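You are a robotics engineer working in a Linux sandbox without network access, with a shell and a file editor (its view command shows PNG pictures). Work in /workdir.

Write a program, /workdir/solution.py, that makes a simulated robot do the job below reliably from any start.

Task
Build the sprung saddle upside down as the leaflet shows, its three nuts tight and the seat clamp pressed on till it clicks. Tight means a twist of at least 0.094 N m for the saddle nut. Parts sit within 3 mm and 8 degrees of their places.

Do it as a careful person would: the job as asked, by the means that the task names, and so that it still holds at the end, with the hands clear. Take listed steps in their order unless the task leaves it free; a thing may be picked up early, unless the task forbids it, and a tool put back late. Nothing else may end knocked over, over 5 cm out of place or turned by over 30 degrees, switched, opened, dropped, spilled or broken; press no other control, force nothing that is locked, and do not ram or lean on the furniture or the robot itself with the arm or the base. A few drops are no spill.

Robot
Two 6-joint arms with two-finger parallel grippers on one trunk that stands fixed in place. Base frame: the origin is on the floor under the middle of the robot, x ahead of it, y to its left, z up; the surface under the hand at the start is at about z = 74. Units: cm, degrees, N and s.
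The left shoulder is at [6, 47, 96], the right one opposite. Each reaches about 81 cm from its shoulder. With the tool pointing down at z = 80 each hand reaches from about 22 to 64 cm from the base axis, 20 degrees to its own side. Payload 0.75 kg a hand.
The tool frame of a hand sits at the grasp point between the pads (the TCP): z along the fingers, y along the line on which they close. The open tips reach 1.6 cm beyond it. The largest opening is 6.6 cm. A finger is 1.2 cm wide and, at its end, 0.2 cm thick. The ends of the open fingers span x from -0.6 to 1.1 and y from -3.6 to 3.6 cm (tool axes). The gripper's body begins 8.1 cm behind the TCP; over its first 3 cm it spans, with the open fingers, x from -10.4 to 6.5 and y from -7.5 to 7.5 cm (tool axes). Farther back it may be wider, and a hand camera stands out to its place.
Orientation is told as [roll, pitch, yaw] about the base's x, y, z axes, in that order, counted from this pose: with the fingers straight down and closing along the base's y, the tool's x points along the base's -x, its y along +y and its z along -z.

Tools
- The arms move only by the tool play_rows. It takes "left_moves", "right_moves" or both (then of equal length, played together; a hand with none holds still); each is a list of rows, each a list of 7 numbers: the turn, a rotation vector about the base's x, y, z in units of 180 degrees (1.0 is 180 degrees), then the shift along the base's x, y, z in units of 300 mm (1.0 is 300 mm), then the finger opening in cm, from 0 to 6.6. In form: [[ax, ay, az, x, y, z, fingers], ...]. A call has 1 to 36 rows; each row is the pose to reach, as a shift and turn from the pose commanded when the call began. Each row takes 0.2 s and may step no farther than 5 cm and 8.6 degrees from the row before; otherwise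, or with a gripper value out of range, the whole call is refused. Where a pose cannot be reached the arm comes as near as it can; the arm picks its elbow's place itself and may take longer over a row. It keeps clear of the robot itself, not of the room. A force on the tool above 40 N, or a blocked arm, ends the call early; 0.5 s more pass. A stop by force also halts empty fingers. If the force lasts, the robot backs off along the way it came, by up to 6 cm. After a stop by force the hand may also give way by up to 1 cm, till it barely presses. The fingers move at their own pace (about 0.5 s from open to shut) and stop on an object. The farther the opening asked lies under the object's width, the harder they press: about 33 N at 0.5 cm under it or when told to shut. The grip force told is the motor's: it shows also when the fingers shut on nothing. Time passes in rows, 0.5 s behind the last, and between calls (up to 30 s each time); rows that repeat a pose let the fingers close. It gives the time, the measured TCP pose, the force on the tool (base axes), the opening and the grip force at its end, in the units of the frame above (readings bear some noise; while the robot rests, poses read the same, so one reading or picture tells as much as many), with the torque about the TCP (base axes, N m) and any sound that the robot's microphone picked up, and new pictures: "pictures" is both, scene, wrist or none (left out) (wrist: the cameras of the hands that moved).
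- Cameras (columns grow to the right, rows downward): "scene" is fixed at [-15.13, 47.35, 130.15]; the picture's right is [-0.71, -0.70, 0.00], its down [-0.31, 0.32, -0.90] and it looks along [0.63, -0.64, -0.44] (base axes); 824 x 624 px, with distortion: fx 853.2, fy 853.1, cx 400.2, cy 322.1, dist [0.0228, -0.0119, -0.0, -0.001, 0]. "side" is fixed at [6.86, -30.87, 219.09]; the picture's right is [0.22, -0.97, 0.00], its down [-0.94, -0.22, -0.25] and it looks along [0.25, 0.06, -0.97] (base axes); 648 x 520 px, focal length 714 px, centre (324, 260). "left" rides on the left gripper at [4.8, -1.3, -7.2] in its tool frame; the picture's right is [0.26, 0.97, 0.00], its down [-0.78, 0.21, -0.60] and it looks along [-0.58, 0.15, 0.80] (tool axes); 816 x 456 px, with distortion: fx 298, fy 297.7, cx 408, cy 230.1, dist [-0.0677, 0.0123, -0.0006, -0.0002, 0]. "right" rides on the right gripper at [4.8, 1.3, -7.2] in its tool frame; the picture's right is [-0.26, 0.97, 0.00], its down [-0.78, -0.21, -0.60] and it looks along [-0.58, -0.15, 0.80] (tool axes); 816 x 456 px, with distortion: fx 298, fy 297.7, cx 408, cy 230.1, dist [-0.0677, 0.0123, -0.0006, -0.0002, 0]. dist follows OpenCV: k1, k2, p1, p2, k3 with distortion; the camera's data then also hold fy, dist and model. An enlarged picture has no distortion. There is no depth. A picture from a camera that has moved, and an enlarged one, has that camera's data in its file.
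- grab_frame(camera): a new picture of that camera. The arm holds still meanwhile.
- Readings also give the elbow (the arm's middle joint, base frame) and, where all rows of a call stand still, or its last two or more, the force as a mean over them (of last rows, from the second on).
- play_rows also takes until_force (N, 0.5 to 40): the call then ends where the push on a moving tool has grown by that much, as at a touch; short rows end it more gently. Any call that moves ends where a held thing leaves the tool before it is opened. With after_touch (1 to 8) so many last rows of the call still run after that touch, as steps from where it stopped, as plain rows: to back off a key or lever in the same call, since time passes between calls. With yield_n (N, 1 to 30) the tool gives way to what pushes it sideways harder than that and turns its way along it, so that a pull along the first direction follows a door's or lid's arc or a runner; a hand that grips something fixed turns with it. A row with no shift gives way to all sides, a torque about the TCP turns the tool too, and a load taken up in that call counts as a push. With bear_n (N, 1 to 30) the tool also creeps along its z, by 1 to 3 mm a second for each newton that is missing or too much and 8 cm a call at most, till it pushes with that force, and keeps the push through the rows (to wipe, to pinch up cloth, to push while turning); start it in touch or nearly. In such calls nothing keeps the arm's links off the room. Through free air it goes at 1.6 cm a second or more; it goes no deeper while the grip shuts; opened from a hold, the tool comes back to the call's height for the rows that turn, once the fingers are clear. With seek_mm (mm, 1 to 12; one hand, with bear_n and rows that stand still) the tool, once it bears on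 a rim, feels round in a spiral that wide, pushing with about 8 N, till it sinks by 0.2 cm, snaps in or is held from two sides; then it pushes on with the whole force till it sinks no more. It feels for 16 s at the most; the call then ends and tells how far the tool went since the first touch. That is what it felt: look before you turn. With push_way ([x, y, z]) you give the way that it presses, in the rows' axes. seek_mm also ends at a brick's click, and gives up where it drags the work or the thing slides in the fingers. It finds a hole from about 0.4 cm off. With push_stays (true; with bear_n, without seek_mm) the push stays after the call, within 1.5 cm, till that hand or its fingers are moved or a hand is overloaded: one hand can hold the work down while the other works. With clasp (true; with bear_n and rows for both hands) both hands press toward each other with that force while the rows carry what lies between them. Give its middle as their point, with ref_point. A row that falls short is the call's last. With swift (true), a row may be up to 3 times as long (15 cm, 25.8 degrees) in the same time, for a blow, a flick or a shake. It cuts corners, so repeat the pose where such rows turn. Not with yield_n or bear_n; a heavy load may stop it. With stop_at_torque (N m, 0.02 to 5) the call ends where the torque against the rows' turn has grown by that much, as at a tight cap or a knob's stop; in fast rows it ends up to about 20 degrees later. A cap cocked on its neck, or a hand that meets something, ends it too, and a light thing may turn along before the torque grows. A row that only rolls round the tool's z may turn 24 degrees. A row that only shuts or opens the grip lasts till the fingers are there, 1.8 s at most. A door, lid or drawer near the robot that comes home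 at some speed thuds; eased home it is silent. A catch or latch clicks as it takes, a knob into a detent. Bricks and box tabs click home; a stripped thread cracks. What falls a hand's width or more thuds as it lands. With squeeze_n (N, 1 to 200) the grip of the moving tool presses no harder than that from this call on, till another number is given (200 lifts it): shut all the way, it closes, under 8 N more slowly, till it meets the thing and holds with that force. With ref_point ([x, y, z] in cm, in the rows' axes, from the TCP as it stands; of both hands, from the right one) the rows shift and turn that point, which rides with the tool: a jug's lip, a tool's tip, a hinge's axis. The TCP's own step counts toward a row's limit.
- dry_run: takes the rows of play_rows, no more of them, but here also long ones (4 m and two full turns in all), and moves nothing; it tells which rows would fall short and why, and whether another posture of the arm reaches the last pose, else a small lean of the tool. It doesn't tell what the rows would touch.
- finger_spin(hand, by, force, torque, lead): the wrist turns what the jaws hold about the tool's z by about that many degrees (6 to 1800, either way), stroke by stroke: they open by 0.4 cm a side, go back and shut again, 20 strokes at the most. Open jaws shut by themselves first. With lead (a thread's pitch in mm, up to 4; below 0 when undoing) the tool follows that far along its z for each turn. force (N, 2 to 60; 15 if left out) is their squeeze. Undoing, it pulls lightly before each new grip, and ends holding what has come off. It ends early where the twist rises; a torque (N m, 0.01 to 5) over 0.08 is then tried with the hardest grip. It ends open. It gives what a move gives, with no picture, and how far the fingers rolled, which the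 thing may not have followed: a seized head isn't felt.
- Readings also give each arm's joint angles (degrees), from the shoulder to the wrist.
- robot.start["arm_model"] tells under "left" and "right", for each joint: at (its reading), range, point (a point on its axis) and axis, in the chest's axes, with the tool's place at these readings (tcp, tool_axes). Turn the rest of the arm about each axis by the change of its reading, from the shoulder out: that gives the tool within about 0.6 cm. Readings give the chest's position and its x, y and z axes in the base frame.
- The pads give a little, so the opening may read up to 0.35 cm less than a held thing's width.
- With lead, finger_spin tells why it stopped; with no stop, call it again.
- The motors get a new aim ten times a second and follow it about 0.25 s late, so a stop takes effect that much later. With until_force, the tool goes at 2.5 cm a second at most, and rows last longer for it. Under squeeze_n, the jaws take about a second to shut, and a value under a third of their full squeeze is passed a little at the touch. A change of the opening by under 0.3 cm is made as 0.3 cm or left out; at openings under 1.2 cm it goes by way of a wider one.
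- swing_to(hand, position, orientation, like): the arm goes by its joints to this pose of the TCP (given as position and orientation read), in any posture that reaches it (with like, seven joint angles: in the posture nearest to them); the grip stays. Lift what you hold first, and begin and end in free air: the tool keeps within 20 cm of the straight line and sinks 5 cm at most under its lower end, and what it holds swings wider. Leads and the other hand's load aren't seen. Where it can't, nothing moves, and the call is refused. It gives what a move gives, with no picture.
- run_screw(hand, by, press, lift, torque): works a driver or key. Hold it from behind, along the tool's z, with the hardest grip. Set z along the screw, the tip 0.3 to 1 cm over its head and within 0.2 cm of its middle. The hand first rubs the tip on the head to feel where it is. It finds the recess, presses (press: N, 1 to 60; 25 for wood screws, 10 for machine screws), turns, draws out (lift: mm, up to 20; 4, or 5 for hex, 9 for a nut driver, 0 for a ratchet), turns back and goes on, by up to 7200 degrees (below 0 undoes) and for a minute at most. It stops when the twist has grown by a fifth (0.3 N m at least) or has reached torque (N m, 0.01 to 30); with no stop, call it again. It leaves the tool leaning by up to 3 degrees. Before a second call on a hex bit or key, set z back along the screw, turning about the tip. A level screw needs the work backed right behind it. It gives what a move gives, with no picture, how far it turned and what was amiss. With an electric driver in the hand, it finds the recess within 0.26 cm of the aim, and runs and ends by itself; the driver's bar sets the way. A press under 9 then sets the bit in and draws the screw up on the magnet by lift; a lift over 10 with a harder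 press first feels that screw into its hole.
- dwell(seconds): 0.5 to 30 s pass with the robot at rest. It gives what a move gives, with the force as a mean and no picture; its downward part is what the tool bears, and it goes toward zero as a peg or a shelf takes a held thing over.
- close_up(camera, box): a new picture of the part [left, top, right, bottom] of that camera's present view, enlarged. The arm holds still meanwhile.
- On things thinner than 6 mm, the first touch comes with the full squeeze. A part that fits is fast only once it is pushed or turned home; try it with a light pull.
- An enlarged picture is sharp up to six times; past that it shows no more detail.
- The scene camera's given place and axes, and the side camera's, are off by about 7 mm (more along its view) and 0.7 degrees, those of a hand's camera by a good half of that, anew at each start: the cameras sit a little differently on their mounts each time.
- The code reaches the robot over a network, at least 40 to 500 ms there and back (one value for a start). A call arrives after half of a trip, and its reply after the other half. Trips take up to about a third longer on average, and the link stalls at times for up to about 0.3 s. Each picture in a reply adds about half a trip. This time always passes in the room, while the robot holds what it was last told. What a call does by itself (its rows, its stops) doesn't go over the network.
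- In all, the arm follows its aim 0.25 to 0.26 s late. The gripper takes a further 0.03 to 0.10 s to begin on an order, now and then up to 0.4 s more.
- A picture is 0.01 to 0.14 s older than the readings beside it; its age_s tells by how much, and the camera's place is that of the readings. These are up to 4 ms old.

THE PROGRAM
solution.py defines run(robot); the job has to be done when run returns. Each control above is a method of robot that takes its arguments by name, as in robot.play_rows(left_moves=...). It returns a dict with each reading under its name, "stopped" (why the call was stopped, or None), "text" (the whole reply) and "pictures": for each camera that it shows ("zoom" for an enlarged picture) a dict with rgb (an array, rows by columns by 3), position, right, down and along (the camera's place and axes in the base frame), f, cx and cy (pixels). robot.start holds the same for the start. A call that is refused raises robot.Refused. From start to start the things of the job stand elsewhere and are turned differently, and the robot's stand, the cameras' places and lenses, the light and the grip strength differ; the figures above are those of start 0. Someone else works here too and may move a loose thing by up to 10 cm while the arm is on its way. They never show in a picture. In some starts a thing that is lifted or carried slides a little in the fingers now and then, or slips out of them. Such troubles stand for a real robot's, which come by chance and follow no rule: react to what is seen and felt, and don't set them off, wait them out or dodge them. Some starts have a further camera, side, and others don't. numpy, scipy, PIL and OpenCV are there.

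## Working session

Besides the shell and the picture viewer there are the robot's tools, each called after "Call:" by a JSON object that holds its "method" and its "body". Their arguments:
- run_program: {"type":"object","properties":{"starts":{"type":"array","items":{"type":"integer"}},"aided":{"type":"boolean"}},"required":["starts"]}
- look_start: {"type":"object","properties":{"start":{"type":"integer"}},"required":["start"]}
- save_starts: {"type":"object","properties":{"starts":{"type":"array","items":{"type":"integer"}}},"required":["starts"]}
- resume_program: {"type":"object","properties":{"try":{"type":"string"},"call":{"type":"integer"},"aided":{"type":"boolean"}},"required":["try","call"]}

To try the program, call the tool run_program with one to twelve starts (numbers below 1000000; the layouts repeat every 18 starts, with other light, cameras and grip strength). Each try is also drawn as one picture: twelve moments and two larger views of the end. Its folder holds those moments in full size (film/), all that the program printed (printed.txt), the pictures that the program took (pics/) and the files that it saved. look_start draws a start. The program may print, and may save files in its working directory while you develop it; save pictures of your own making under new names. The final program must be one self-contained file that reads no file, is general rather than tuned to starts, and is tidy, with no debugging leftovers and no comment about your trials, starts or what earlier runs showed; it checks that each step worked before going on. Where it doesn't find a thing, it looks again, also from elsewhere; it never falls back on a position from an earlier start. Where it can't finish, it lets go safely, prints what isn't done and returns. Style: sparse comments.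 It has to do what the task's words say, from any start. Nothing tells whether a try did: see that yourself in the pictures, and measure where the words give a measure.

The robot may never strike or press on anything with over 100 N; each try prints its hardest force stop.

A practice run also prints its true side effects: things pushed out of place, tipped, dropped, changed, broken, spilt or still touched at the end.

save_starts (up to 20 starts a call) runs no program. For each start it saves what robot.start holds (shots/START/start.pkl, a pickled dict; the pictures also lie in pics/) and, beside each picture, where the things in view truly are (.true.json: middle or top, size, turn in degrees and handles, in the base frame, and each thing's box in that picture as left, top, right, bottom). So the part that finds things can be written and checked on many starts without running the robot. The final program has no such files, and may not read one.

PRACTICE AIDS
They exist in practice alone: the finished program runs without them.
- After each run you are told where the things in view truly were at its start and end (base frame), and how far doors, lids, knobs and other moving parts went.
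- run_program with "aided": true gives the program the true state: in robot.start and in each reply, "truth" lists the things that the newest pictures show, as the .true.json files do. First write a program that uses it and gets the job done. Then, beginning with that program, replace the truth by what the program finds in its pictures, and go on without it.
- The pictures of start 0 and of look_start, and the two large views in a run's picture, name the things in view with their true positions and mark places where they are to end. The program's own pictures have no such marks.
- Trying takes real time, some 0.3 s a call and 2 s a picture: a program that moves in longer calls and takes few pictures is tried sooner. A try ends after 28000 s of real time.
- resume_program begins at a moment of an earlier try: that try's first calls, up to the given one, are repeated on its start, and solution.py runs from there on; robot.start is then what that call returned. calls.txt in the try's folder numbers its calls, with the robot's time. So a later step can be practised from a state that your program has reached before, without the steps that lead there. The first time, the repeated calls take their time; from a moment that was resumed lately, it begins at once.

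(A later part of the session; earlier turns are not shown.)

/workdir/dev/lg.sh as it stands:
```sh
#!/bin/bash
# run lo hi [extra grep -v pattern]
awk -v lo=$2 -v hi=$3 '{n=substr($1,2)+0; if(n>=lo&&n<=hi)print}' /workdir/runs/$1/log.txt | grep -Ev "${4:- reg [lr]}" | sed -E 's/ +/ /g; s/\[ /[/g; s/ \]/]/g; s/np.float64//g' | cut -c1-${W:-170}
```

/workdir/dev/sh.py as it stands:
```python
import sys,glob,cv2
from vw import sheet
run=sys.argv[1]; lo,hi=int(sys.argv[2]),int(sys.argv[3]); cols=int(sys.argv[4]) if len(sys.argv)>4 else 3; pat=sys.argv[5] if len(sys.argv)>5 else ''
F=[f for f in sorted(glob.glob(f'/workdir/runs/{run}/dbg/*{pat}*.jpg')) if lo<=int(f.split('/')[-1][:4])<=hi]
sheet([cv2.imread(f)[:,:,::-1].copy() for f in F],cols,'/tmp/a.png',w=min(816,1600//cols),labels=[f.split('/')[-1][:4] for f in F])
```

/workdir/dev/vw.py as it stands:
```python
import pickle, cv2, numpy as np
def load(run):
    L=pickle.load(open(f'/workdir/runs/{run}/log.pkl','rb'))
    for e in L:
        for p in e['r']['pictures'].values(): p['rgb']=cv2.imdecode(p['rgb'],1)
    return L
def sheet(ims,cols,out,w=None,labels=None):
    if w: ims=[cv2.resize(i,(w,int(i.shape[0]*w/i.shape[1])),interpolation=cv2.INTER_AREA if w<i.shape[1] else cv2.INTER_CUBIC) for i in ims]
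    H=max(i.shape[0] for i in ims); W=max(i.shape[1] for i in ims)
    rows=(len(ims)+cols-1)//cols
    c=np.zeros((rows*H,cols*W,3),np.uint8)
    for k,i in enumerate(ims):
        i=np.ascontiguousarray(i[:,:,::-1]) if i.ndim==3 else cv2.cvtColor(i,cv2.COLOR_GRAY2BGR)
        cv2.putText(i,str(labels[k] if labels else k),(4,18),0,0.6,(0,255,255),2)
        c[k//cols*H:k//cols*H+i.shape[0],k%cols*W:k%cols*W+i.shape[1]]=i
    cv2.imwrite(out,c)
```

View /tmp/a.png

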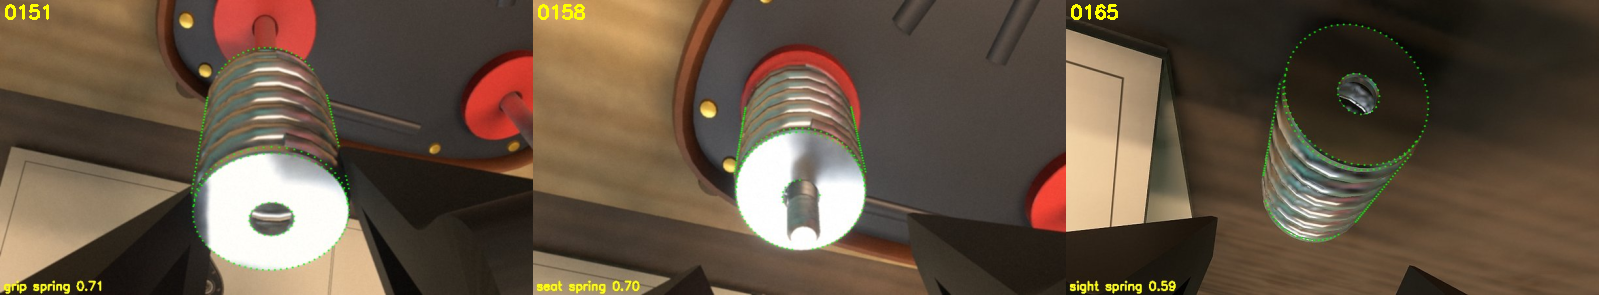

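```bash
cd /workdir; dev/lg.sh 021_start3 75 135 | head -50; echo; dev/lg.sh 021_start3 355 420 | head -60
```

```text
[77 131s] settled 5 [[-0.3, 0.1, 0.7]]
[82 136s] grip 0.66 open 3.84 at [0.4 -0.04 1.87] cushion [-11.93 10.19 78.09] yaw -75 tilt 1.7 err [0.07 0.09 -0.21] yaw 55.0 tilt 0
[86 140s] grip 0.62 open 3.84 at [0.4 -0.04 1.87] cushion [7.07 -4.72 88.55] yaw -105 tilt 0.3 err [0.07 0.08 -0.15] yaw 25.0 tilt 2
[88 143s] settled 2 [[-0.0, 0.4, 0.1]]
[90 143s] grip 0.6 open 3.84 at [0.42 -0.04 1.79] cushion [7.07 -4.72 87.21] yaw -105 tilt 2.2 err [0.07 0.08 -0.09] yaw 25.0 tilt 2
[93 148s] settled 3 [[-0.1, 0.3, 0.3]]
[94 153s] wriggled 0.1 [-0.9 -0.6 -0.2]
[96 153s] grip 0.73 open 3.81 at [0.31 -0.02 1.67] cushion [7.01 -4.81 86.15] yaw -110 tilt 32.5 err [0.01 0.09 -0.05] yaw 20.0 tilt 28
[96 153s] >> the right arm cannot reach
[96 153s] recover
[100 157s] grip 0.74 open 3.81 at [0.3 -0.02 1.67] cushion [7.02 -4.77 88.21] yaw -110 tilt 33.1 err [0.02 0.03 -0.09] yaw 20.0 tilt 28
[104 163s] grip 0.75 open 3.81 at [0.32 -0.02 1.65] cushion [7.26 -4.78 88.71] yaw 120 tilt 1.8 err [-0.04 0.02 -0.09] yaw -114.0 tilt 6
[106 166s] settled 2 [[0.6, -0.2, 1.4]]
[108 166s] grip 0.74 open 3.81 at [0.32 -0.02 1.66] cushion [7.26 -4.77 87.25] yaw 120 tilt 0.5 err [-0.04 -0.07 -0.05] yaw -114.0 tilt 5
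[110 170s] settled 2 [[0.5, -0.1, 1.0]]
[111 175s] wriggled 0.1 [0.4 1.1 3.9]
[112 179s] wriggled 0.2 [2. 1.3 4.9]
[114 179s] grip 0.75 open 3.81 at [0.32 -0.02 1.65] cushion [7.4 -4.61 86.43] yaw 120 tilt 0.6 err [0. -0.01 -0.07] yaw -114.0 tilt 4
[114 179s] >> the cushion did not go on
[114 179s] recover
[118 183s] grip 0.75 open 3.81 at [0.32 -0.02 1.65] cushion [7.41 -4.61 87.86] yaw 120 tilt 0.7 err [0.01 -0.01 -0.14] yaw -114.0 tilt 4
[122 185s] grip 0.76 open 3.81 at [0.32 -0.02 1.65] cushion [7.42 -4.74 88.67] yaw 121 tilt 0.3 err [0.02 -0.04 -0.13] yaw -113.0 tilt 4
[123 187s] settled 1 [[-0.8, 0.3, 0.7]]
[125 187s] grip 0.77 open 3.81 at [0.32 -0.02 1.65] cushion [7.45 -4.66 87.13] yaw 121 tilt 0.2 err [0.05 -0.06 -0.07] yaw -112.0 tilt 4
[126 189s] settled 1 [[0.3, -0.2, 0.8]]
[127 194s] wriggled 0.1 [0.2 -0.6 -0.3]
[129 194s] grip 0.76 open 3.81 at [0.32 -0.02 1.65] cushion [7.53 -4.71 86.06] yaw 121 tilt 0.4 err [0.03 -0.01 -0.14] yaw -112.0 tilt 4
[130 197s] lowered to 5.1 [0.1 5.04] [2.1, 0.8, -0.2]
[131 199s] lowered to 2.6 [0.06 2.61] [-2.4, -1.3, -0.4]
[132 201s] lowered to 0.5 [0.07 0.48] [4.5, 1.6, 0.1]

[358 500s] settled 6 [[-0.4, -0.2, 0.4], [-0.1, -0.1, 0.8], [-0.3, -0.7, 1.1]]
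[359 505s] wriggled 0.1 [-0. -0.5 -2.9]
[361 505s] grip 0.68 open 5.04 at [0.26 -0. 1.07] rail frame [-0.67 1.03 84.31] yaw 2 tilt 1.9 err [-0.07 0.03 0.11] yaw -88.0 tilt 2
[362 507s] lowered to 0.25 [0.07 0.24] [-1.7, -3.8, -2.7]
[366 511s] seat 0.68 rail frame [-0.72 1.04 83.32] yaw 2 tilt 0.3 err [-0.02 0.04 0.12] yaw -88.0 tilt 0 saddle [0.17 0.04] 2.13
[366 511s] >> done: rail frame
[367 512s] CHECKPOINT 6 washer on the right stud cpu 34
[370 517s] pick left washer [-3.53 29.03 75.86] yaw 120 tilt 1.5 err [-0.03 0.03 0.06] yaw -90.0 tilt 0 lean 1 q [-37. 34. 99. 3. 48. -35.]
[373 521s] sight 0.65 washer [-3.47 29.07 75.74] yaw 120 tilt 0.0 err [0.03 0.07 -0.06] yaw -90.0 tilt 0
[374 524s] settled 1 [[-0.7, 0.1, -1.0]]
[376 526s] settled 2 [[0.3, -0.4, -0.3]]
[381 531s] grip 0.54 open 1.9 at [0.56 -0.01 1.05] washer [-3.5 28.99 79.15] yaw 120 tilt 1.7 err [0. -0.01 0.15] yaw -90.0 tilt 1
[381 531s] set_down left (array([-12., 10., 75.]), (0.0))
[385 536s] grip 0.53 open 1.9 at [0.49 0.03 1.19] washer [-11.97 9.99 77.82] yaw 45 tilt 1.1 err [0.03 -0.01 -0.08] yaw -165.0 tilt 1
[386 539s] settled 1 [[0.5, -0.0, 3.1]]
[388 542s] settled 2 [[-0.5, -0.9, 1.0]]
[392 546s] sight 0.64 washer [-12.03 9.94 74.91] yaw 45 tilt 0.0 err [-0.03 -0.06 -0.09] yaw -145.0 tilt 0
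[394 546s] pick left washer [-3.53 23.54 75.9] yaw -59 tilt 8.3 err [-0.03 0.04 0.1] yaw -90.0 tilt 0 lean 4 q [-43. 37. 93. 7. 47. -14.]
[397 550s] sight 0.59 washer [-3.53 23.54 75.92] yaw -60 tilt 3.8 err [-0.03 0.04 0.12] yaw -90.0 tilt 0
[398 552s] settled 1 [[0.5, 0.3, -1.7]]
[399 554s] settled 1 [[0.2, 0.2, -1.2]]
[404 558s] grip 0.59 open 1.88 at [0.54 -0. 1.24] washer [-3.44 23.46 79.15] yaw -60 tilt 1.7 err [-0.04 0.06 0.05] yaw -90.0 tilt 2
[404 558s] set_down left (array([-8., 8., 75.]), (0.0))
[408 562s] grip 0.59 open 1.88 at [0.56 0.02 1.22] washer [-7.95 7.95 78.29] yaw -90 tilt 0.4 err [-0.05 0.05 0.09] yaw -120.0 tilt 1
[409 565s] settled 1 [[0.4, 0.8, 0.3]]
[410 566s] settled 1 [[0.9, 0.1, -0.6]]
[414 570s] sight 0.62 washer [-7.85 7.95 74.95] yaw -90 tilt 0.0 err [0.05 -0.05 -0.05] yaw -120.0 tilt 0
[414 570s] >> there is no way to bring a washer
[414 570s] recover
[417 574s] >> there is no way to bring a washer
[417 574s] recover
[420 578s] >> there is no way to bring a washer
[420 578s] recover
```

```bash
cd /workdir; dev/lg.sh 021_start4 0 40 | grep -E "clamp|find_p"; dev/lg.sh 021_start4 640 690 | head -50; echo; dev/lg.sh 021_start4 795 816 | head -60; python dev/sh.py 021_start4 660 810 4 '[gs][ri]'
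```

```text
[36 62s] find_parts cpu 15.8 missing [] leaflet (array([29.92, 5.54]), -5)
[36 62s] found seat clamp [13.58 0.74 76.18] yaw -0 tilt 72.6 err [23.28 18.64 -0.12] yaw -144.0 tilt 90
[640 1096s] CHECKPOINT 10 nut on the nose stud cpu 44
[642 1096s] pick right nut [-10.55 28.98 76.11] yaw 60 tilt 13.3 err [-0.05 -0.02 0.11] yaw -90.0 tilt 0 lean 22 q [68. 54. 60. 2. 42. 11.]
[645 1100s] sight 0.42 nut [-10.53 29.01 76.11] yaw 60 tilt 9.3 err [-0.03 0.01 0.11] yaw -90.0 tilt 0
[646 1103s] settled 1 [[-1.9, -0.3, -3.9]]
[654 1116s] settled 8 [[-0.4, 0.6, -1.1]]
[659 1122s] grip 0.67 open 1.22 at [0.55 -0. 1.5] nut [-10.62 29.08 79.06] yaw 60 tilt 0.8 err [-0.12 -0.02 0.06] yaw -89.0 tilt 1
[663 1126s] grip 0.87 open 1.22 at [0.58 0. 1.48] nut [-8.5 0.81 84.84] yaw -14 tilt 0.7 err [-0.1 0.01 0.04] yaw -163.0 tilt 1
[669 1137s] settled 6 [[-0.6, 0.9, -2.2]]
[671 1137s] grip 0.86 open 1.22 at [0.58 0. 1.48] nut [-8.57 0.89 83.81] yaw -13 tilt 0.5 err [-0.07 0.09 0.11] yaw -163.0 tilt 1
[677 1147s] settled 6 [[-0.4, 0.7, -1.5]]
[678 1152s] wriggled 0.1 [1.3 3.4 4.5]
[679 1157s] wriggled 0.2 [1.2 4.1 5.8]
[681 1157s] grip 0.88 open 1.22 at [0.57 -0. 1.5] nut [-8.38 1.21 83.45] yaw -12 tilt 1.3 err [0.02 0.01 0.05] yaw -162.0 tilt 1
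[681 1157s] >> the nut did not go on
[681 1157s] recover
[685 1160s] grip 0.89 open 1.22 at [0.57 -0. 1.49] nut [-8.45 1.23 84.52] yaw -12 tilt 1.9 err [-0.05 0.03 0.02] yaw -161.0 tilt 2
[689 1163s] grip 0.88 open 1.22 at [0.57 -0. 1.48] nut [-8.62 0.8 84.9] yaw -14 tilt 0.4 err [-0.02 0. 0.1] yaw -164.0 tilt 1
[690 1166s] settled 1 [[-0.5, -0.3, -0.6]]

[796 1400s] nut 0.83 behind 3.8 nut [-8.58 0.8 82.38] yaw 81 tilt 0.0 err [0.02 -0. 0.08] yaw 171.0 tilt 0
[796 1400s] >> nut on the nose stud: tightened with 0.16 N m
[796 1400s] >> done: nut on the nose stud
[797 1402s] CHECKPOINT 11 seat clamp cpu 48
[799 1402s] pick right seat clamp [13.58 0.74 76.18] yaw -0 tilt 72.6 err [22.98 19.14 -0.22] yaw -143.0 tilt 73 lean 8 q [31. 62. 42. 6. 81. -148.]
[802 1410s] sight 0.05 seat clamp [13.58 0.74 76.18] yaw -0 tilt 72.6 err [22.98 19.14 -0.22] yaw -143.0 tilt 73
[802 1410s] >> the seat clamp is not where it was
[802 1410s] recover
[805 1415s] survey ['right'] [0.58 -12.26] [25. 13.74] 99 4
[813 1432s] find_parts cpu 4.2 missing [] leaflet (array([29.92, 5.54]), -5)
[813 1432s] found seat clamp [1.01 0.38 79.45] yaw -90 tilt 83.4 err [10.41 18.78 3.05] yaw -143.0 tilt 73
[813 1432s] >> there is no way to bring a seat clamp
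[813 1432s] recover
[816 1441s] >> there is no way to bring a seat clamp
[816 1441s] recover
```

View /tmp/a.png

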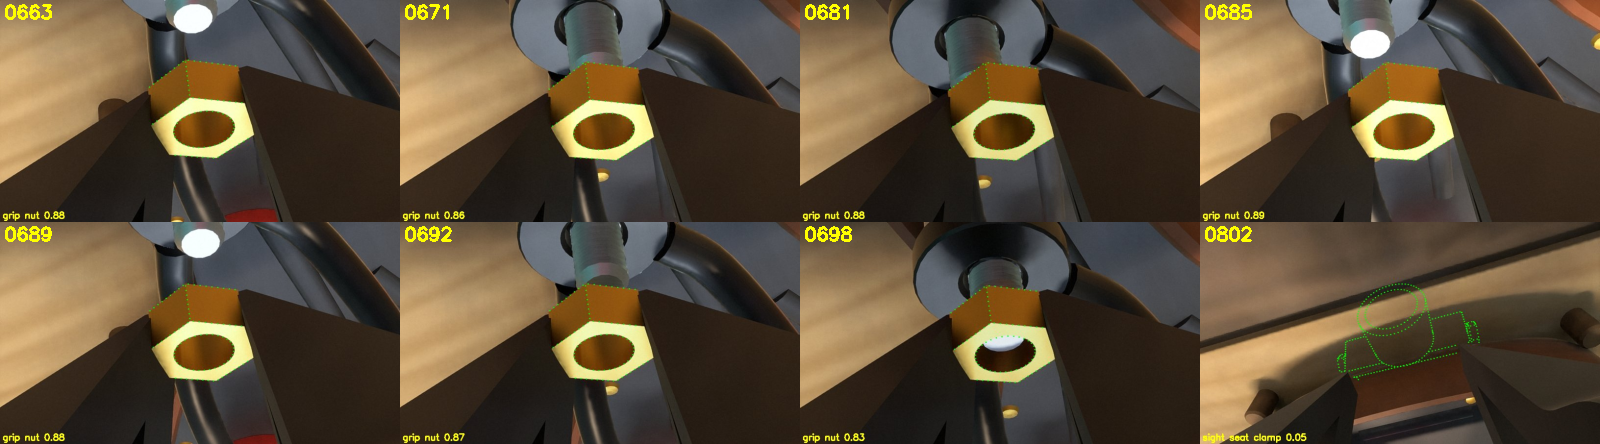

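```bash
cd /workdir; dev/lg.sh 021_start5 380 400 | head -20; echo; dev/lg.sh 021_start5 590 625 | head -30; echo; dev/lg.sh 021_start5 700 720; echo;  dev/lg.sh 021_start5 826 942 | head -70
```

```text
[381 559s] seat 0.93 washer [7.01 6.69 84.85] yaw 0 tilt 0.5 err [0.11 0.09 -0.05] yaw -120.0 tilt 0 saddle [-0.22 -0.14] 0.05
[381 559s] >> done: washer on the left stud
[382 561s] CHECKPOINT 8 nut on the left stud cpu 34
[384 561s] pick right nut [-10.54 18.07 76.1] yaw -58 tilt 8.3 err [-0.04 0.07 0.1] yaw -90.0 tilt 0 lean 4 q [57. 45. 75. -1. 60. 117.]
[387 565s] sight 0.2 nut [-10.54 18.07 76.1] yaw -58 tilt 8.3 err [-0.04 0.07 0.1] yaw -90.0 tilt 0
[387 565s] >> the nut is not where it was
[387 565s] recover
[390 570s] survey ['right'] [-21. 5.07] [2.46 31.07] 99 4
[398 586s] find_parts cpu 1.4 missing [] leaflet (array([30.03, 8.79]), 5)
[398 586s] found nut [-10.59 18.05 76.01] yaw -1 tilt 12.2 err [-0.09 0.05 0.01] yaw -90.0 tilt 0
[400 586s] pick right nut [-10.59 18.05 76.01] yaw -1 tilt 12.2 err [-0.09 0.05 0.01] yaw -90.0 tilt 0 lean 4 q [55. 43. 81. 5. 52. 54.]

[592 956s] nut 0.76 behind 1.9 nut [7.18 -5.1 85.84] yaw -4 tilt 0.0 err [0.08 -0. 0.14] yaw 86.0 tilt 0
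[596 963s] settled 4 [[0.9, -0.3, -3.0]]
[599 976s] stroke 302 twist 0.034 open 1.25
[604 983s] nut 0.71 behind -0.4 nut [7.3 -5.12 85.74] yaw 114 tilt 0.0 err [0. -0.02 0.14] yaw 144.0 tilt 0
[607 988s] settled 3 [[0.6, -0.3, -0.8]]
[610 1002s] stroke 300 twist 0.039 open 1.25
[615 1009s] nut 0.72 behind 0.0 nut [7.32 -5.17 85.59] yaw 174 tilt 0.0 err [0.02 0.03 0.09] yaw -156.0 tilt 0
[619 1016s] settled 4 [[0.7, -0.1, -3.7]]
[620 1017s] >> the fingers missed the nut
[620 1017s] recover

[700 1148s] grip 0.57 open 1.22 at [-0.19 -0.03 1.89] nut [-10.66 29.14 78.92] yaw 0 tilt 12.6 err [-0.16 0.04 -0.28] yaw -90.0 tilt 0
[704 1155s] grip 0.48 open 1.22 at [-0.21 -0.03 1.9] nut [-8.66 0.72 84.96] yaw -121 tilt 0.9 err [0.04 0.12 -0.34] yaw 149.0 tilt 13
[706 1159s] settled 2 [[-1.3, 0.2, -1.3]]
[708 1159s] grip 0.48 open 1.22 at [-0.19 -0.03 1.87] nut [-8.76 0.72 83.94] yaw -120 tilt 0.7 err [0.04 0.12 -0.36] yaw 149.0 tilt 13
[713 1168s] settled 5 [[0.1, -0.2, -0.2]]
[714 1173s] wriggled 0.1 [-1.1 0.5 1.5]
[715 1178s] wriggled 0.2 [0.6 -1.9 1.5]
[717 1178s] grip 0.66 open 1.22 at [0.08 0.01 1.48] nut [-8.59 0.47 83.49] yaw -121 tilt 1.2 err [0.01 0.07 0.09] yaw 149.0 tilt 5
[717 1178s] >> the nut did not go on
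[717 1178s] recover

[826 1409s] CHECKPOINT 11 seat clamp cpu 48
[828 1409s] pick right seat clamp [-13.91 -15.6 76.34] yaw 136 tilt 74.2 err [-0.01 -0. -0.06] yaw -134.0 tilt 73 lean 29 q [44. 14. 146. -57. 33. 141.]
[831 1414s] sight 0.65 seat clamp [-13.86 -15.65 76.35] yaw 136 tilt 73.2 err [0.04 -0.05 -0.05] yaw -134.0 tilt 73
[832 1417s] settled 1 [[1.5, 1.0, -1.8]]
[836 1424s] settled 4 [[0.7, 0.0, -1.5]]
[841 1428s] grip 0.64 open 2.81 at [0.36 -0. 1.03] seat clamp [-14.02 -15.66 79.13] yaw 137 tilt 73.4 err [-0.02 -0.06 0.03] yaw -133.0 tilt 73
[841 1428s] set_down right (array([-2. , -14. , 76.62]), (0.0))
[845 1434s] grip 0.6 open 2.81 at [0.32 -0.02 1.12] seat clamp [-2.15 -13.92 79.12] yaw 150 tilt 0.9 err [0.05 -0.12 -0.08] yaw -119.0 tilt 1
[846 1437s] settled 1 [[-0.3, -0.2, -0.4]]
[847 1438s] settled 1 [[-0.2, 0.3, 0.1]]
[851 1442s] sight 0.6 seat clamp [-2. -13.98 76.61] yaw 150 tilt 0.2 err [-0. -0.08 0.01] yaw -120.0 tilt 0
[853 1442s] pick right seat clamp [-2. -13.98 76.61] yaw 150 tilt 0.2 err [-0. -0.08 0.01] yaw -120.0 tilt 0 lean 0 q [15. 24. 114. 3. 40. 44.]
[856 1446s] sight 0.61 seat clamp [-2.01 -13.92 76.58] yaw 150 tilt 0.2 err [-0.01 -0.02 -0.02] yaw -120.0 tilt 0
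[858 1450s] settled 2 [[0.1, 1.4, -0.3]]
[866 1462s] settled 8 [[-0.4, 1.1, -0.3]]
[869 1467s] >> the right arm stopped in row 7 (right hand): the held thing left the tool; the commanded pose is now the measured one
[869 1467s] recover
[872 1471s] survey ['right'] [-15.04 -26.7] [10.96 -0.7] 99 4
[880 1483s] find_parts cpu 1.3 missing [] leaflet (array([30.03, 8.79]), 5)
[880 1483s] found seat clamp [-2.15 -13.8 76.64] yaw 149 tilt 0.9 err [0.05 -0. 0.04] yaw -121.0 tilt 0
[882 1483s] pick right seat clamp [-2.15 -13.8 76.64] yaw 149 tilt 0.9 err [0.05 -0. 0.04] yaw -121.0 tilt 0 lean 1 q [16. 24. 114. 2. 40. 48.]
[885 1490s] sight 0.61 seat clamp [-2.15 -13.8 76.57] yaw 149 tilt 0.2 err [0.05 -0. -0.03] yaw -121.0 tilt 0
[886 1493s] settled 1 [[-0.1, 0.8, -0.3]]
[887 1495s] settled 1 [[-0.2, -0.1, -0.3]]
[892 1500s] grip 0.65 open 2.84 at [0.42 -0.02 1.12] seat clamp [-2.13 -13.89 79.57] yaw 149 tilt 1.0 err [-0.03 0.01 -0.03] yaw -121.0 tilt 0
[894 1503s] >> the right arm stopped in row 5 (right hand): the held thing left the tool; the commanded pose is now the measured one
[894 1503s] recover
[897 1507s] survey ['right'] [-12.39 -23.28] [13.61 2.72] 99 4
[905 1527s] find_parts cpu 3.1 missing [] leaflet (array([30.03, 8.79]), 5)
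[905 1527s] found seat clamp [-1.09 -13.65 76.65] yaw 148 tilt 0.5 err [0.01 -0.05 0.05] yaw -122.0 tilt 0
[907 1527s] pick right seat clamp [-1.09 -13.65 76.65] yaw 148 tilt 0.5 err [0.01 -0.05 0.05] yaw -122.0 tilt 0 lean 0 q [15. 25. 112. 4. 41. 46.]
[910 1535s] sight 0.59 seat clamp [-1.07 -13.69 76.58] yaw 148 tilt 0.2 err [0.03 -0.09 -0.02] yaw -122.0 tilt 0
[911 1538s] settled 1 [[-0.5, 0.5, -0.3]]
[913 1541s] settled 2 [[0.3, -0.2, -0.6]]
[918 1546s] grip 0.64 open 2.84 at [0.47 -0.02 1.11] seat clamp [-1.18 -13.7 79.47] yaw 148 tilt 1.1 err [0.02 -0. -0.03] yaw -122.0 tilt 0
[922 1550s] grip 0.57 open 2.84 at [0.47 -0.02 1.09] seat clamp [-0.12 0.55 87.91] yaw 179 tilt 0.4 err [-0.02 -0.05 -0.09] yaw -91.0 tilt 1
[924 1555s] settled 2 [[0.5, 1.2, 0.2], [0.6, 1.2, -0.1]]
[926 1555s] grip 0.6 open 2.84 at [0.47 -0.02 1.09] seat clamp [0.05 0.73 86.99] yaw 180 tilt 0.3 err [0.05 -0.07 -0.11] yaw -90.0 tilt 1
[928 1559s] settled 2 [[-0.2, -0.3, -1.1], [-0.3, -0.3, -1.0]]
[929 1564s] wriggled 0.1 [-0.6 -0.3 -1.4]
[931 1564s] grip 0.58 open 2.84 at [0.47 -0.02 1.1] seat clamp [-0.04 0.66 85.82] yaw 179 tilt 1.0 err [0.06 -0.04 -0.08] yaw -91.0 tilt 0
[932 1567s] press 18 [3.8, 2.7, 19.1] None [0.43 0.69 87.49]
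[933 1569s] press 22 [3.8, 2.0, 19.6] None [0.42 0.69 87.46]
[934 1571s] press 26 [0.9, 1.6, 19.6] None [0.4 0.71 87.4]
[935 1573s] press 30 [1.8, 0.7, 20.8] None [0.39 0.69 87.17]
[936 1575s] press 34 [3.0, 3.2, 24.9] snap [0.43 0.71 87.1]
[941 1579s] seat 0.63 seat clamp [-0.01 0.67 85.71] yaw -1 tilt 0.2 err [-0.01 -0.03 0.01] yaw -91.0 tilt 0 saddle [0.17 -0.3] -0.45
[941 1579s] >> done: seat clamp
[942 1584s] END cpu 58
```

```bash
cd /workdir; dev/lg.sh 021_start7 0 40 | grep -E "found|find_p"; dev/lg.sh 021_start7 92 230 | head -70
```

```text
[36 61s] find_parts cpu 8.9 missing ['cushion'] leaflet (array([30.2 , 6.49]), 5)
[36 61s] found rail frame [2.17 -32.04 75.02] yaw 82 tilt 6.7 err [-0.03 -0.04 0.12] yaw -8.0 tilt 7
[36 61s] found cushion [13.93 37.28 74.46] yaw -0 tilt 0.2 err [0.03 0.08 0.06] yaw -173.0 tilt 0
[36 61s] found spring [9.95 21.93 77.41] yaw 0 tilt 0.6 err [0.05 0.03 0.01] yaw 61.0 tilt 0
[36 61s] found spacer [-2.62 -11.71 76.41] yaw -0 tilt 0.7 err [-0.02 -0.01 0.01] yaw -104.0 tilt 0
[36 61s] found washer [-3.51 23.53 75.83] yaw -0 tilt 3.1 err [-0.01 0.03 0.03] yaw -90.0 tilt 0
[36 61s] found washer [-3.49 29.03 75.83] yaw 0 tilt 1.0 err [0.01 0.03 0.03] yaw -90.0 tilt 0
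[36 61s] found spring [-2.31 34.94 76.55] yaw -0 tilt 0.3 err [-0.01 0.04 0.05] yaw 77.0 tilt 0
[36 61s] found nut [-10.52 29.02 76.07] yaw -0 tilt 4.2 err [-0.02 0.02 0.07] yaw -90.0 tilt 0
[36 61s] found nut [-10.64 23.52 76.12] yaw 1 tilt 23.8 err [-0.14 0.02 0.12] yaw -90.0 tilt 0
[36 61s] found seat clamp [-11.93 -18.74 76.31] yaw -159 tilt 89.2 err [-0.03 0.06 0.01] yaw -69.0 tilt 90
[36 61s] found nut [-10.57 18. 76.1] yaw 59 tilt 14.0 err [-0.07 -0. 0.1] yaw -90.0 tilt 0
[93 162s] seat 0.88 cushion [6.97 -5.03 78.94] yaw -1 tilt 0.2 err [-0.03 -0.03 0.04] yaw 94.0 tilt 0 saddle [-0.13 -0.07] -1.14
[93 162s] >> done: cushion on the right stud
[94 164s] CHECKPOINT 1 cushion on the left stud cpu 21
[97 168s] pick left cushion [13.93 37.28 74.46] yaw -0 tilt 0.2 err [0.03 0.08 0.06] yaw -173.0 tilt 0 lean 35 q [-32. 51. 76. 43. 48. -96.]
[100 172s] sight 0.0 cushion [13.93 37.28 74.46] yaw -0 tilt 0.2 err [8.83 0.48 0.06] yaw -169.0 tilt 0
[100 172s] >> the cushion is not where it was
[100 172s] recover
[103 177s] survey ['left'] [0.93 24.28] [25. 48.] 99 4
[112 198s] find_parts cpu 0.4 missing [] leaflet (array([30.2 , 6.49]), 5)
[112 198s] found cushion [5.09 36.88 74.39] yaw -0 tilt 0.3 err [-0.01 0.08 -0.01] yaw -169.0 tilt 0
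[114 198s] pick left cushion [5.09 36.88 74.39] yaw -0 tilt 0.3 err [-0.01 0.08 -0.01] yaw -169.0 tilt 0 lean 35 q [-12. 52. 74. -38. 72. 122.]
[117 203s] sight 0.57 cushion [5.08 36.76 74.39] yaw -0 tilt 0.2 err [-0.02 -0.04 -0.01] yaw -169.0 tilt 0
[118 205s] settled 1 [[0.6, -0.1, -0.3]]
[119 207s] settled 1 [[-0.3, 0.1, -0.6]]
[124 212s] grip 0.66 open 3.83 at [0.59 0.05 1.77] cushion [5.03 36.68 77.39] yaw -1 tilt 0.7 err [0.03 -0.22 -0.01] yaw -169.0 tilt 1
[128 216s] grip 0.73 open 3.83 at [0.61 0.05 1.79] cushion [7.14 6.67 89.11] yaw 74 tilt 0.4 err [0.24 -0.13 0.01] yaw -95.0 tilt 0
[129 218s] settled 1 [[-0.3, -0.4, 0.1]]
[131 218s] grip 0.72 open 3.83 at [0.61 0.05 1.79] cushion [7.26 6.59 87.17] yaw 73 tilt 0.1 err [0.16 -0.11 -0.03] yaw -95.0 tilt 0
[134 223s] settled 3 [[-0.4, -0.1, -0.5]]
[135 228s] wriggled 0.1 [0.6 0.5 0.9]
[137 228s] grip 0.55 open 3.83 at [0.57 0.01 1.67] cushion [7.26 6.7 86.33] yaw 74 tilt 12.1 err [0.06 0. 0.03] yaw -97.0 tilt 12
[137 228s] >> the cushion did not go on
[137 228s] recover
[141 232s] grip 0.62 open 3.83 at [0.53 0.04 1.74] cushion [7.32 6.79 88.05] yaw 74 tilt 12.7 err [0.12 -0.11 0.05] yaw -97.0 tilt 13
[141 232s] set_down left None
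[145 235s] grip 0.63 open 3.83 at [0.55 0.03 1.74] cushion [0.03 25.95 78.02] yaw 120 tilt 0.2 err [0.13 0.05 -0.08] yaw -49.0 tilt 0
[146 238s] settled 1 [[-2.7, 0.9, -1.4]]
[147 239s] settled 1 [[-0.0, -0.9, 0.0]]
[151 242s] sight 0.56 cushion [-0. 25.94 75.26] yaw 120 tilt 0.2 err [0.1 0.04 -0.04] yaw -49.0 tilt 0
[153 242s] pick left cushion [-0. 25.94 75.26] yaw 120 tilt 0.2 err [0.1 0.04 -0.04] yaw -49.0 tilt 0 lean 35 q [-52. 51. 74. 36. 69. -120.]
[156 246s] sight 0.53 cushion [-0.04 25.98 75.25] yaw 120 tilt 0.2 err [0.06 0.08 -0.05] yaw -49.0 tilt 0
[157 248s] settled 1 [[0.1, 0.9, -1.5]]
[162 255s] settled 5 [[-0.0, 0.1, 0.9]]
[167 260s] grip 0.59 open 3.84 at [0.83 0.04 1.81] cushion [-0.13 26.11 78.39] yaw 120 tilt 0.4 err [0.07 0.11 -0.01] yaw -49.0 tilt 0
[171 265s] grip 0.71 open 3.83 at [0.84 0.05 1.81] cushion [7.29 6.64 88.89] yaw 28 tilt 0.3 err [0.19 -0.06 -0.01] yaw -140.0 tilt 0
[175 272s] settled 4 [[0.7, -0.1, -1.3]]
[177 272s] grip 0.74 open 3.83 at [0.85 0.05 1.8] cushion [7.42 6.61 87.02] yaw 28 tilt 0.2 err [0.12 -0.09 0.02] yaw -140.0 tilt 0
[183 280s] settled 6 [[-0.5, -0.5, -0.4]]
[184 286s] wriggled 0.1 [0.5 0.4 -0.9]
[186 286s] grip 0.63 open 3.84 at [0.82 0.04 1.77] cushion [7.36 6.66 86.1] yaw 27 tilt 7.3 err [0.16 -0.14 -0.] yaw -141.0 tilt 7
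[186 286s] >> the left arm cannot reach
[186 286s] recover
[188 289s] set_down left None
[192 293s] grip 0.65 open 3.83 at [0.84 0.03 1.78] cushion [-0.08 25.8 77.81] yaw 90 tilt 0.2 err [0.12 0.1 -0.09] yaw -78.0 tilt 0
[193 295s] settled 1 [[-0.3, 0.8, -1.3]]
[194 296s] settled 1 [[-0.9, 0.3, -0.5]]
[198 300s] sight 0.55 cushion [-0.1 26.02 75.25] yaw 89 tilt 0.2 err [0.1 0.02 -0.05] yaw -78.0 tilt 0
[200 300s] pick left cushion [-0.1 26.02 75.25] yaw 89 tilt 0.2 err [0.1 0.02 -0.05] yaw -78.0 tilt 0 lean 35 q [-51. 56. 63. 31. 80. -126.]
[203 303s] sight 0.52 cushion [-0.16 26.08 75.27] yaw 89 tilt 0.1 err [0.04 0.08 -0.03] yaw -78.0 tilt 0
[204 305s] settled 1 [[-0.3, -0.1, -0.0]]
[205 306s] settled 1 [[-0.3, -0.5, 1.3]]
[210 311s] grip 0.59 open 3.84 at [0.68 0.05 1.86] cushion [-0.08 26.05 78.46] yaw 89 tilt 1.2 err [0.12 0.15 -0.04] yaw -78.0 tilt 1
[214 317s] grip 0.71 open 3.84 at [0.7 0.04 1.84] cushion [7.34 6.77 89.04] yaw -16 tilt 0.2 err [0.14 -0.13 -0.06] yaw 177.0 tilt 0
[219 325s] settled 5 [[-0.3, 0.6, -0.0]]
[221 325s] grip 0.7 open 3.84 at [0.7 0.04 1.84] cushion [7.29 6.81 87.17] yaw -16 tilt 0.2 err [0.19 -0.09 -0.03] yaw 177.0 tilt 0
[223 328s] settled 2 [[-0.1, -0.1, 1.3]]
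[224 333s] wriggled 0.1 [-0.2 0.9 -4.6]
[226 333s] grip 0.57 open 3.84 at [0.63 0.03 1.8] cushion [7.25 6.83 85.74] yaw -17 tilt 10.5 err [0.15 -0.07 -0.06] yaw 177.0 tilt 11
[226 333s] >> the left arm cannot reach
[226 333s] recover
[230 337s] grip 0.59 open 3.84 at [0.62 0.04 1.82] cushion [7.38 6.69 88.68] yaw -18 tilt 11.3 err [0.18 -0.11 -0.02] yaw 177.0 tilt 11
[230 337s] set_down left None
```

```bash
cd /workdir; dev/lg.sh 021_start7 560 800 | head -120
```

```text
[563 760s] settled 4 [[-0.0, -0.1, 1.3]]
[565 765s] stroke 108 twist 0.051 open 1.27
[570 770s] nut 0.74 behind 0.4 nut [6.94 7.02 86.06] yaw 43 tilt 0.0 err [-0.06 0.02 0.06] yaw 133.0 tilt 0
[573 775s] settled 3 [[0.5, 0.2, 0.6]]
[575 780s] stroke 121 twist -0.009 open 1.27
[580 786s] nut 0.77 behind -0.1 nut [6.96 6.99 86.06] yaw -78 tilt 0.0 err [-0.04 -0.01 0.06] yaw 13.0 tilt 0
[581 788s] settled 1 [[-0.0, 0.1, -0.1]]
[583 793s] stroke 120 twist 0.046 open 1.3
[588 798s] nut 0.78 behind 1.2 nut [6.94 6.89 86.] yaw 164 tilt 0.0 err [0.04 -0.01 0.1] yaw -106.0 tilt 0
[592 804s] settled 4 [[-0.1, 0.5, 0.3]]
[594 810s] stroke 121 twist 0.029 open 1.29
[599 816s] nut 0.77 behind 0.6 nut [6.97 6.78 85.95] yaw 43 tilt 0.0 err [-0.03 -0.02 0.05] yaw 133.0 tilt 0
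[601 819s] settled 2 [[-0.3, 0.3, -1.0]]
[603 825s] stroke 120 twist 0.02 open 1.3
[608 830s] nut 0.78 behind 1.0 nut [6.92 6.71 85.92] yaw -16 tilt 0.0 err [0.02 0.01 0.12] yaw 14.0 tilt 0
[612 836s] settled 4 [[0.6, -0.1, 0.4]]
[614 842s] stroke 121 twist -0.001 open 1.3
[619 847s] nut 0.77 behind 1.2 nut [6.93 6.74 85.86] yaw -136 tilt 0.0 err [0.03 0.04 0.06] yaw -106.0 tilt 0
[623 854s] settled 4 [[0.5, -0.5, 0.3]]
[625 859s] stroke 121 twist 0.029 open 1.29
[630 864s] nut 0.77 behind 0.4 nut [6.95 6.73 85.81] yaw 103 tilt 0.0 err [0.05 0.03 0.01] yaw 133.0 tilt 0
[632 868s] settled 2 [[0.1, -0.0, 0.5]]
[634 873s] stroke 121 twist 0.043 open 1.29
[639 878s] nut 0.76 behind -0.4 nut [6.92 6.73 85.8] yaw -18 tilt 0.0 err [0.02 0.03 0.1] yaw 13.0 tilt 0
[643 884s] settled 4 [[0.4, 1.0, 3.1]]
[645 887s] stroke 120 stopped twist -0.003 open 0.0
[650 891s] reg FAILED saddle
[650 891s] nut 0.06 behind None nut [6.92 6.73 85.79] yaw -20 tilt 0.0 err [-0.48 -0.07 0.09] yaw 11.0 tilt 0
[650 891s] >> the nut is not seen on its stud
[650 891s] recover
[656 899s] nut 0.15 behind 1.9 nut [7.39 6.79 85.81] yaw -19 tilt 0.0 err [-0.01 -0.01 0.11] yaw 11.0 tilt 0
[660 905s] settled 4 [[-0.5, -0.3, -1.6]]
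[662 910s] stroke 119 twist 0.021 open 1.29
[667 916s] nut 0.75 behind 0.9 nut [7.24 6.58 85.75] yaw -136 tilt 0.0 err [0.04 -0.02 0.05] yaw -106.0 tilt 0
[671 922s] settled 4 [[1.1, 1.3, 2.7]]
[672 924s] >> the fingers missed the nut
[672 924s] recover
[678 929s] nut 0.77 behind 0.2 nut [7.25 6.6 85.74] yaw -76 tilt 0.0 err [0.05 -0. 0.04] yaw -106.0 tilt 0
[679 931s] settled 1 [[-0.5, 0.1, -1.0]]
[681 937s] stroke 122 twist 0.041 open 1.29
[686 942s] nut 0.84 behind 0.3 nut [7.18 6.6 85.7] yaw 163 tilt 0.0 err [-0.02 0. 0.1] yaw 133.0 tilt 0
[689 947s] settled 3 [[-0.2, 0.0, 1.1]]
[691 953s] stroke 121 twist 0.026 open 1.24
[696 958s] nut 0.89 behind -3.8 nut [7.15 6.61 85.65] yaw 99 tilt 0.0 err [0.05 0.01 0.05] yaw 9.0 tilt 0
[697 960s] settled 1 [[0.3, -0.0, 0.7]]
[699 966s] stroke 117 twist 0.009 open 1.26
[704 971s] nut 0.88 behind 0.6 nut [7.11 6.64 85.62] yaw -17 tilt 0.0 err [0.01 0.04 0.02] yaw -107.0 tilt 0
[706 974s] settled 2 [[-0.3, -0.1, -0.6]]
[708 980s] stroke 121 twist 0.022 open 1.29
[713 984s] nut 0.88 behind 0.1 nut [7. 6.74 85.56] yaw -137 tilt 0.0 err [0. 0.04 0.06] yaw 133.0 tilt 0
[717 991s] >> the right hand does not get to its place
[717 991s] recover
[723 996s] nut 0.85 behind 0.1 nut [6.99 6.72 85.58] yaw -137 tilt 0.0 err [-0.01 0.02 0.08] yaw 133.0 tilt 0
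[724 998s] settled 1 [[0.3, 0.3, 1.0]]
[726 1004s] stroke 121 stopped twist -0.008 open 0.16
[731 1008s] nut 0.81 behind 16.7 nut [7.08 6.79 85.58] yaw 156 tilt 0.0 err [-0.02 0.09 0.08] yaw 66.0 tilt 0
[732 1010s] settled 1 [[0.4, 0.4, 0.3]]
[744 1026s] >> [0. 0.01 0.04 0.01 0.05 0.03 0.05 0.04 0.05 0. 0.06 0.06]
[744 1026s] trial 0.063 open 1.23
[749 1030s] nut 0.72 behind -0.3 nut [7.06 6.78 85.52] yaw 134 tilt 0.0 err [0.06 -0.02 0.02] yaw 44.0 tilt 0
[753 1036s] settled 4 [[-1.1, 0.2, -3.0]]
[755 1041s] stroke 92 twist 0.0 open 1.29
[760 1046s] nut 0.87 behind -0.3 nut [6.84 6.77 85.5] yaw 43 tilt 0.0 err [0.04 0.07 0.] yaw -47.0 tilt 0
[764 1053s] settled 4 [[-0.6, -0.1, -2.7]]
[766 1064s] stroke 121 twist 0.039 open 1.29
[771 1068s] nut 0.76 behind 0.7 nut [6.82 6.79 85.45] yaw -77 tilt 0.0 err [0.02 0.09 0.05] yaw -167.0 tilt 0
[775 1074s] settled 4 [[-0.3, -0.6, -2.6]]
[777 1085s] stroke 121 twist 0.018 open 1.29
[782 1090s] nut 0.82 behind 0.8 nut [6.82 6.77 85.42] yaw 164 tilt 0.0 err [0.02 -0.03 0.02] yaw 74.0 tilt 0
[785 1095s] settled 3 [[0.3, -0.2, 1.2]]
[787 1101s] stroke 121 twist 0.017 open 1.26
[792 1105s] nut 0.74 behind 0.0 nut [6.84 6.79 85.41] yaw 43 tilt 0.0 err [0.04 -0.01 0.11] yaw -47.0 tilt 0
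[796 1112s] settled 4 [[-0.4, -1.2, -3.4]]
[797 1118s] >> the fingers missed the nut
[797 1118s] >> gave up (the fingers missed the nut); not done: nut on the left stud, nut on the right stud, nut on the nose stud, seat clamp
[798 1122s] END cpu 48
```

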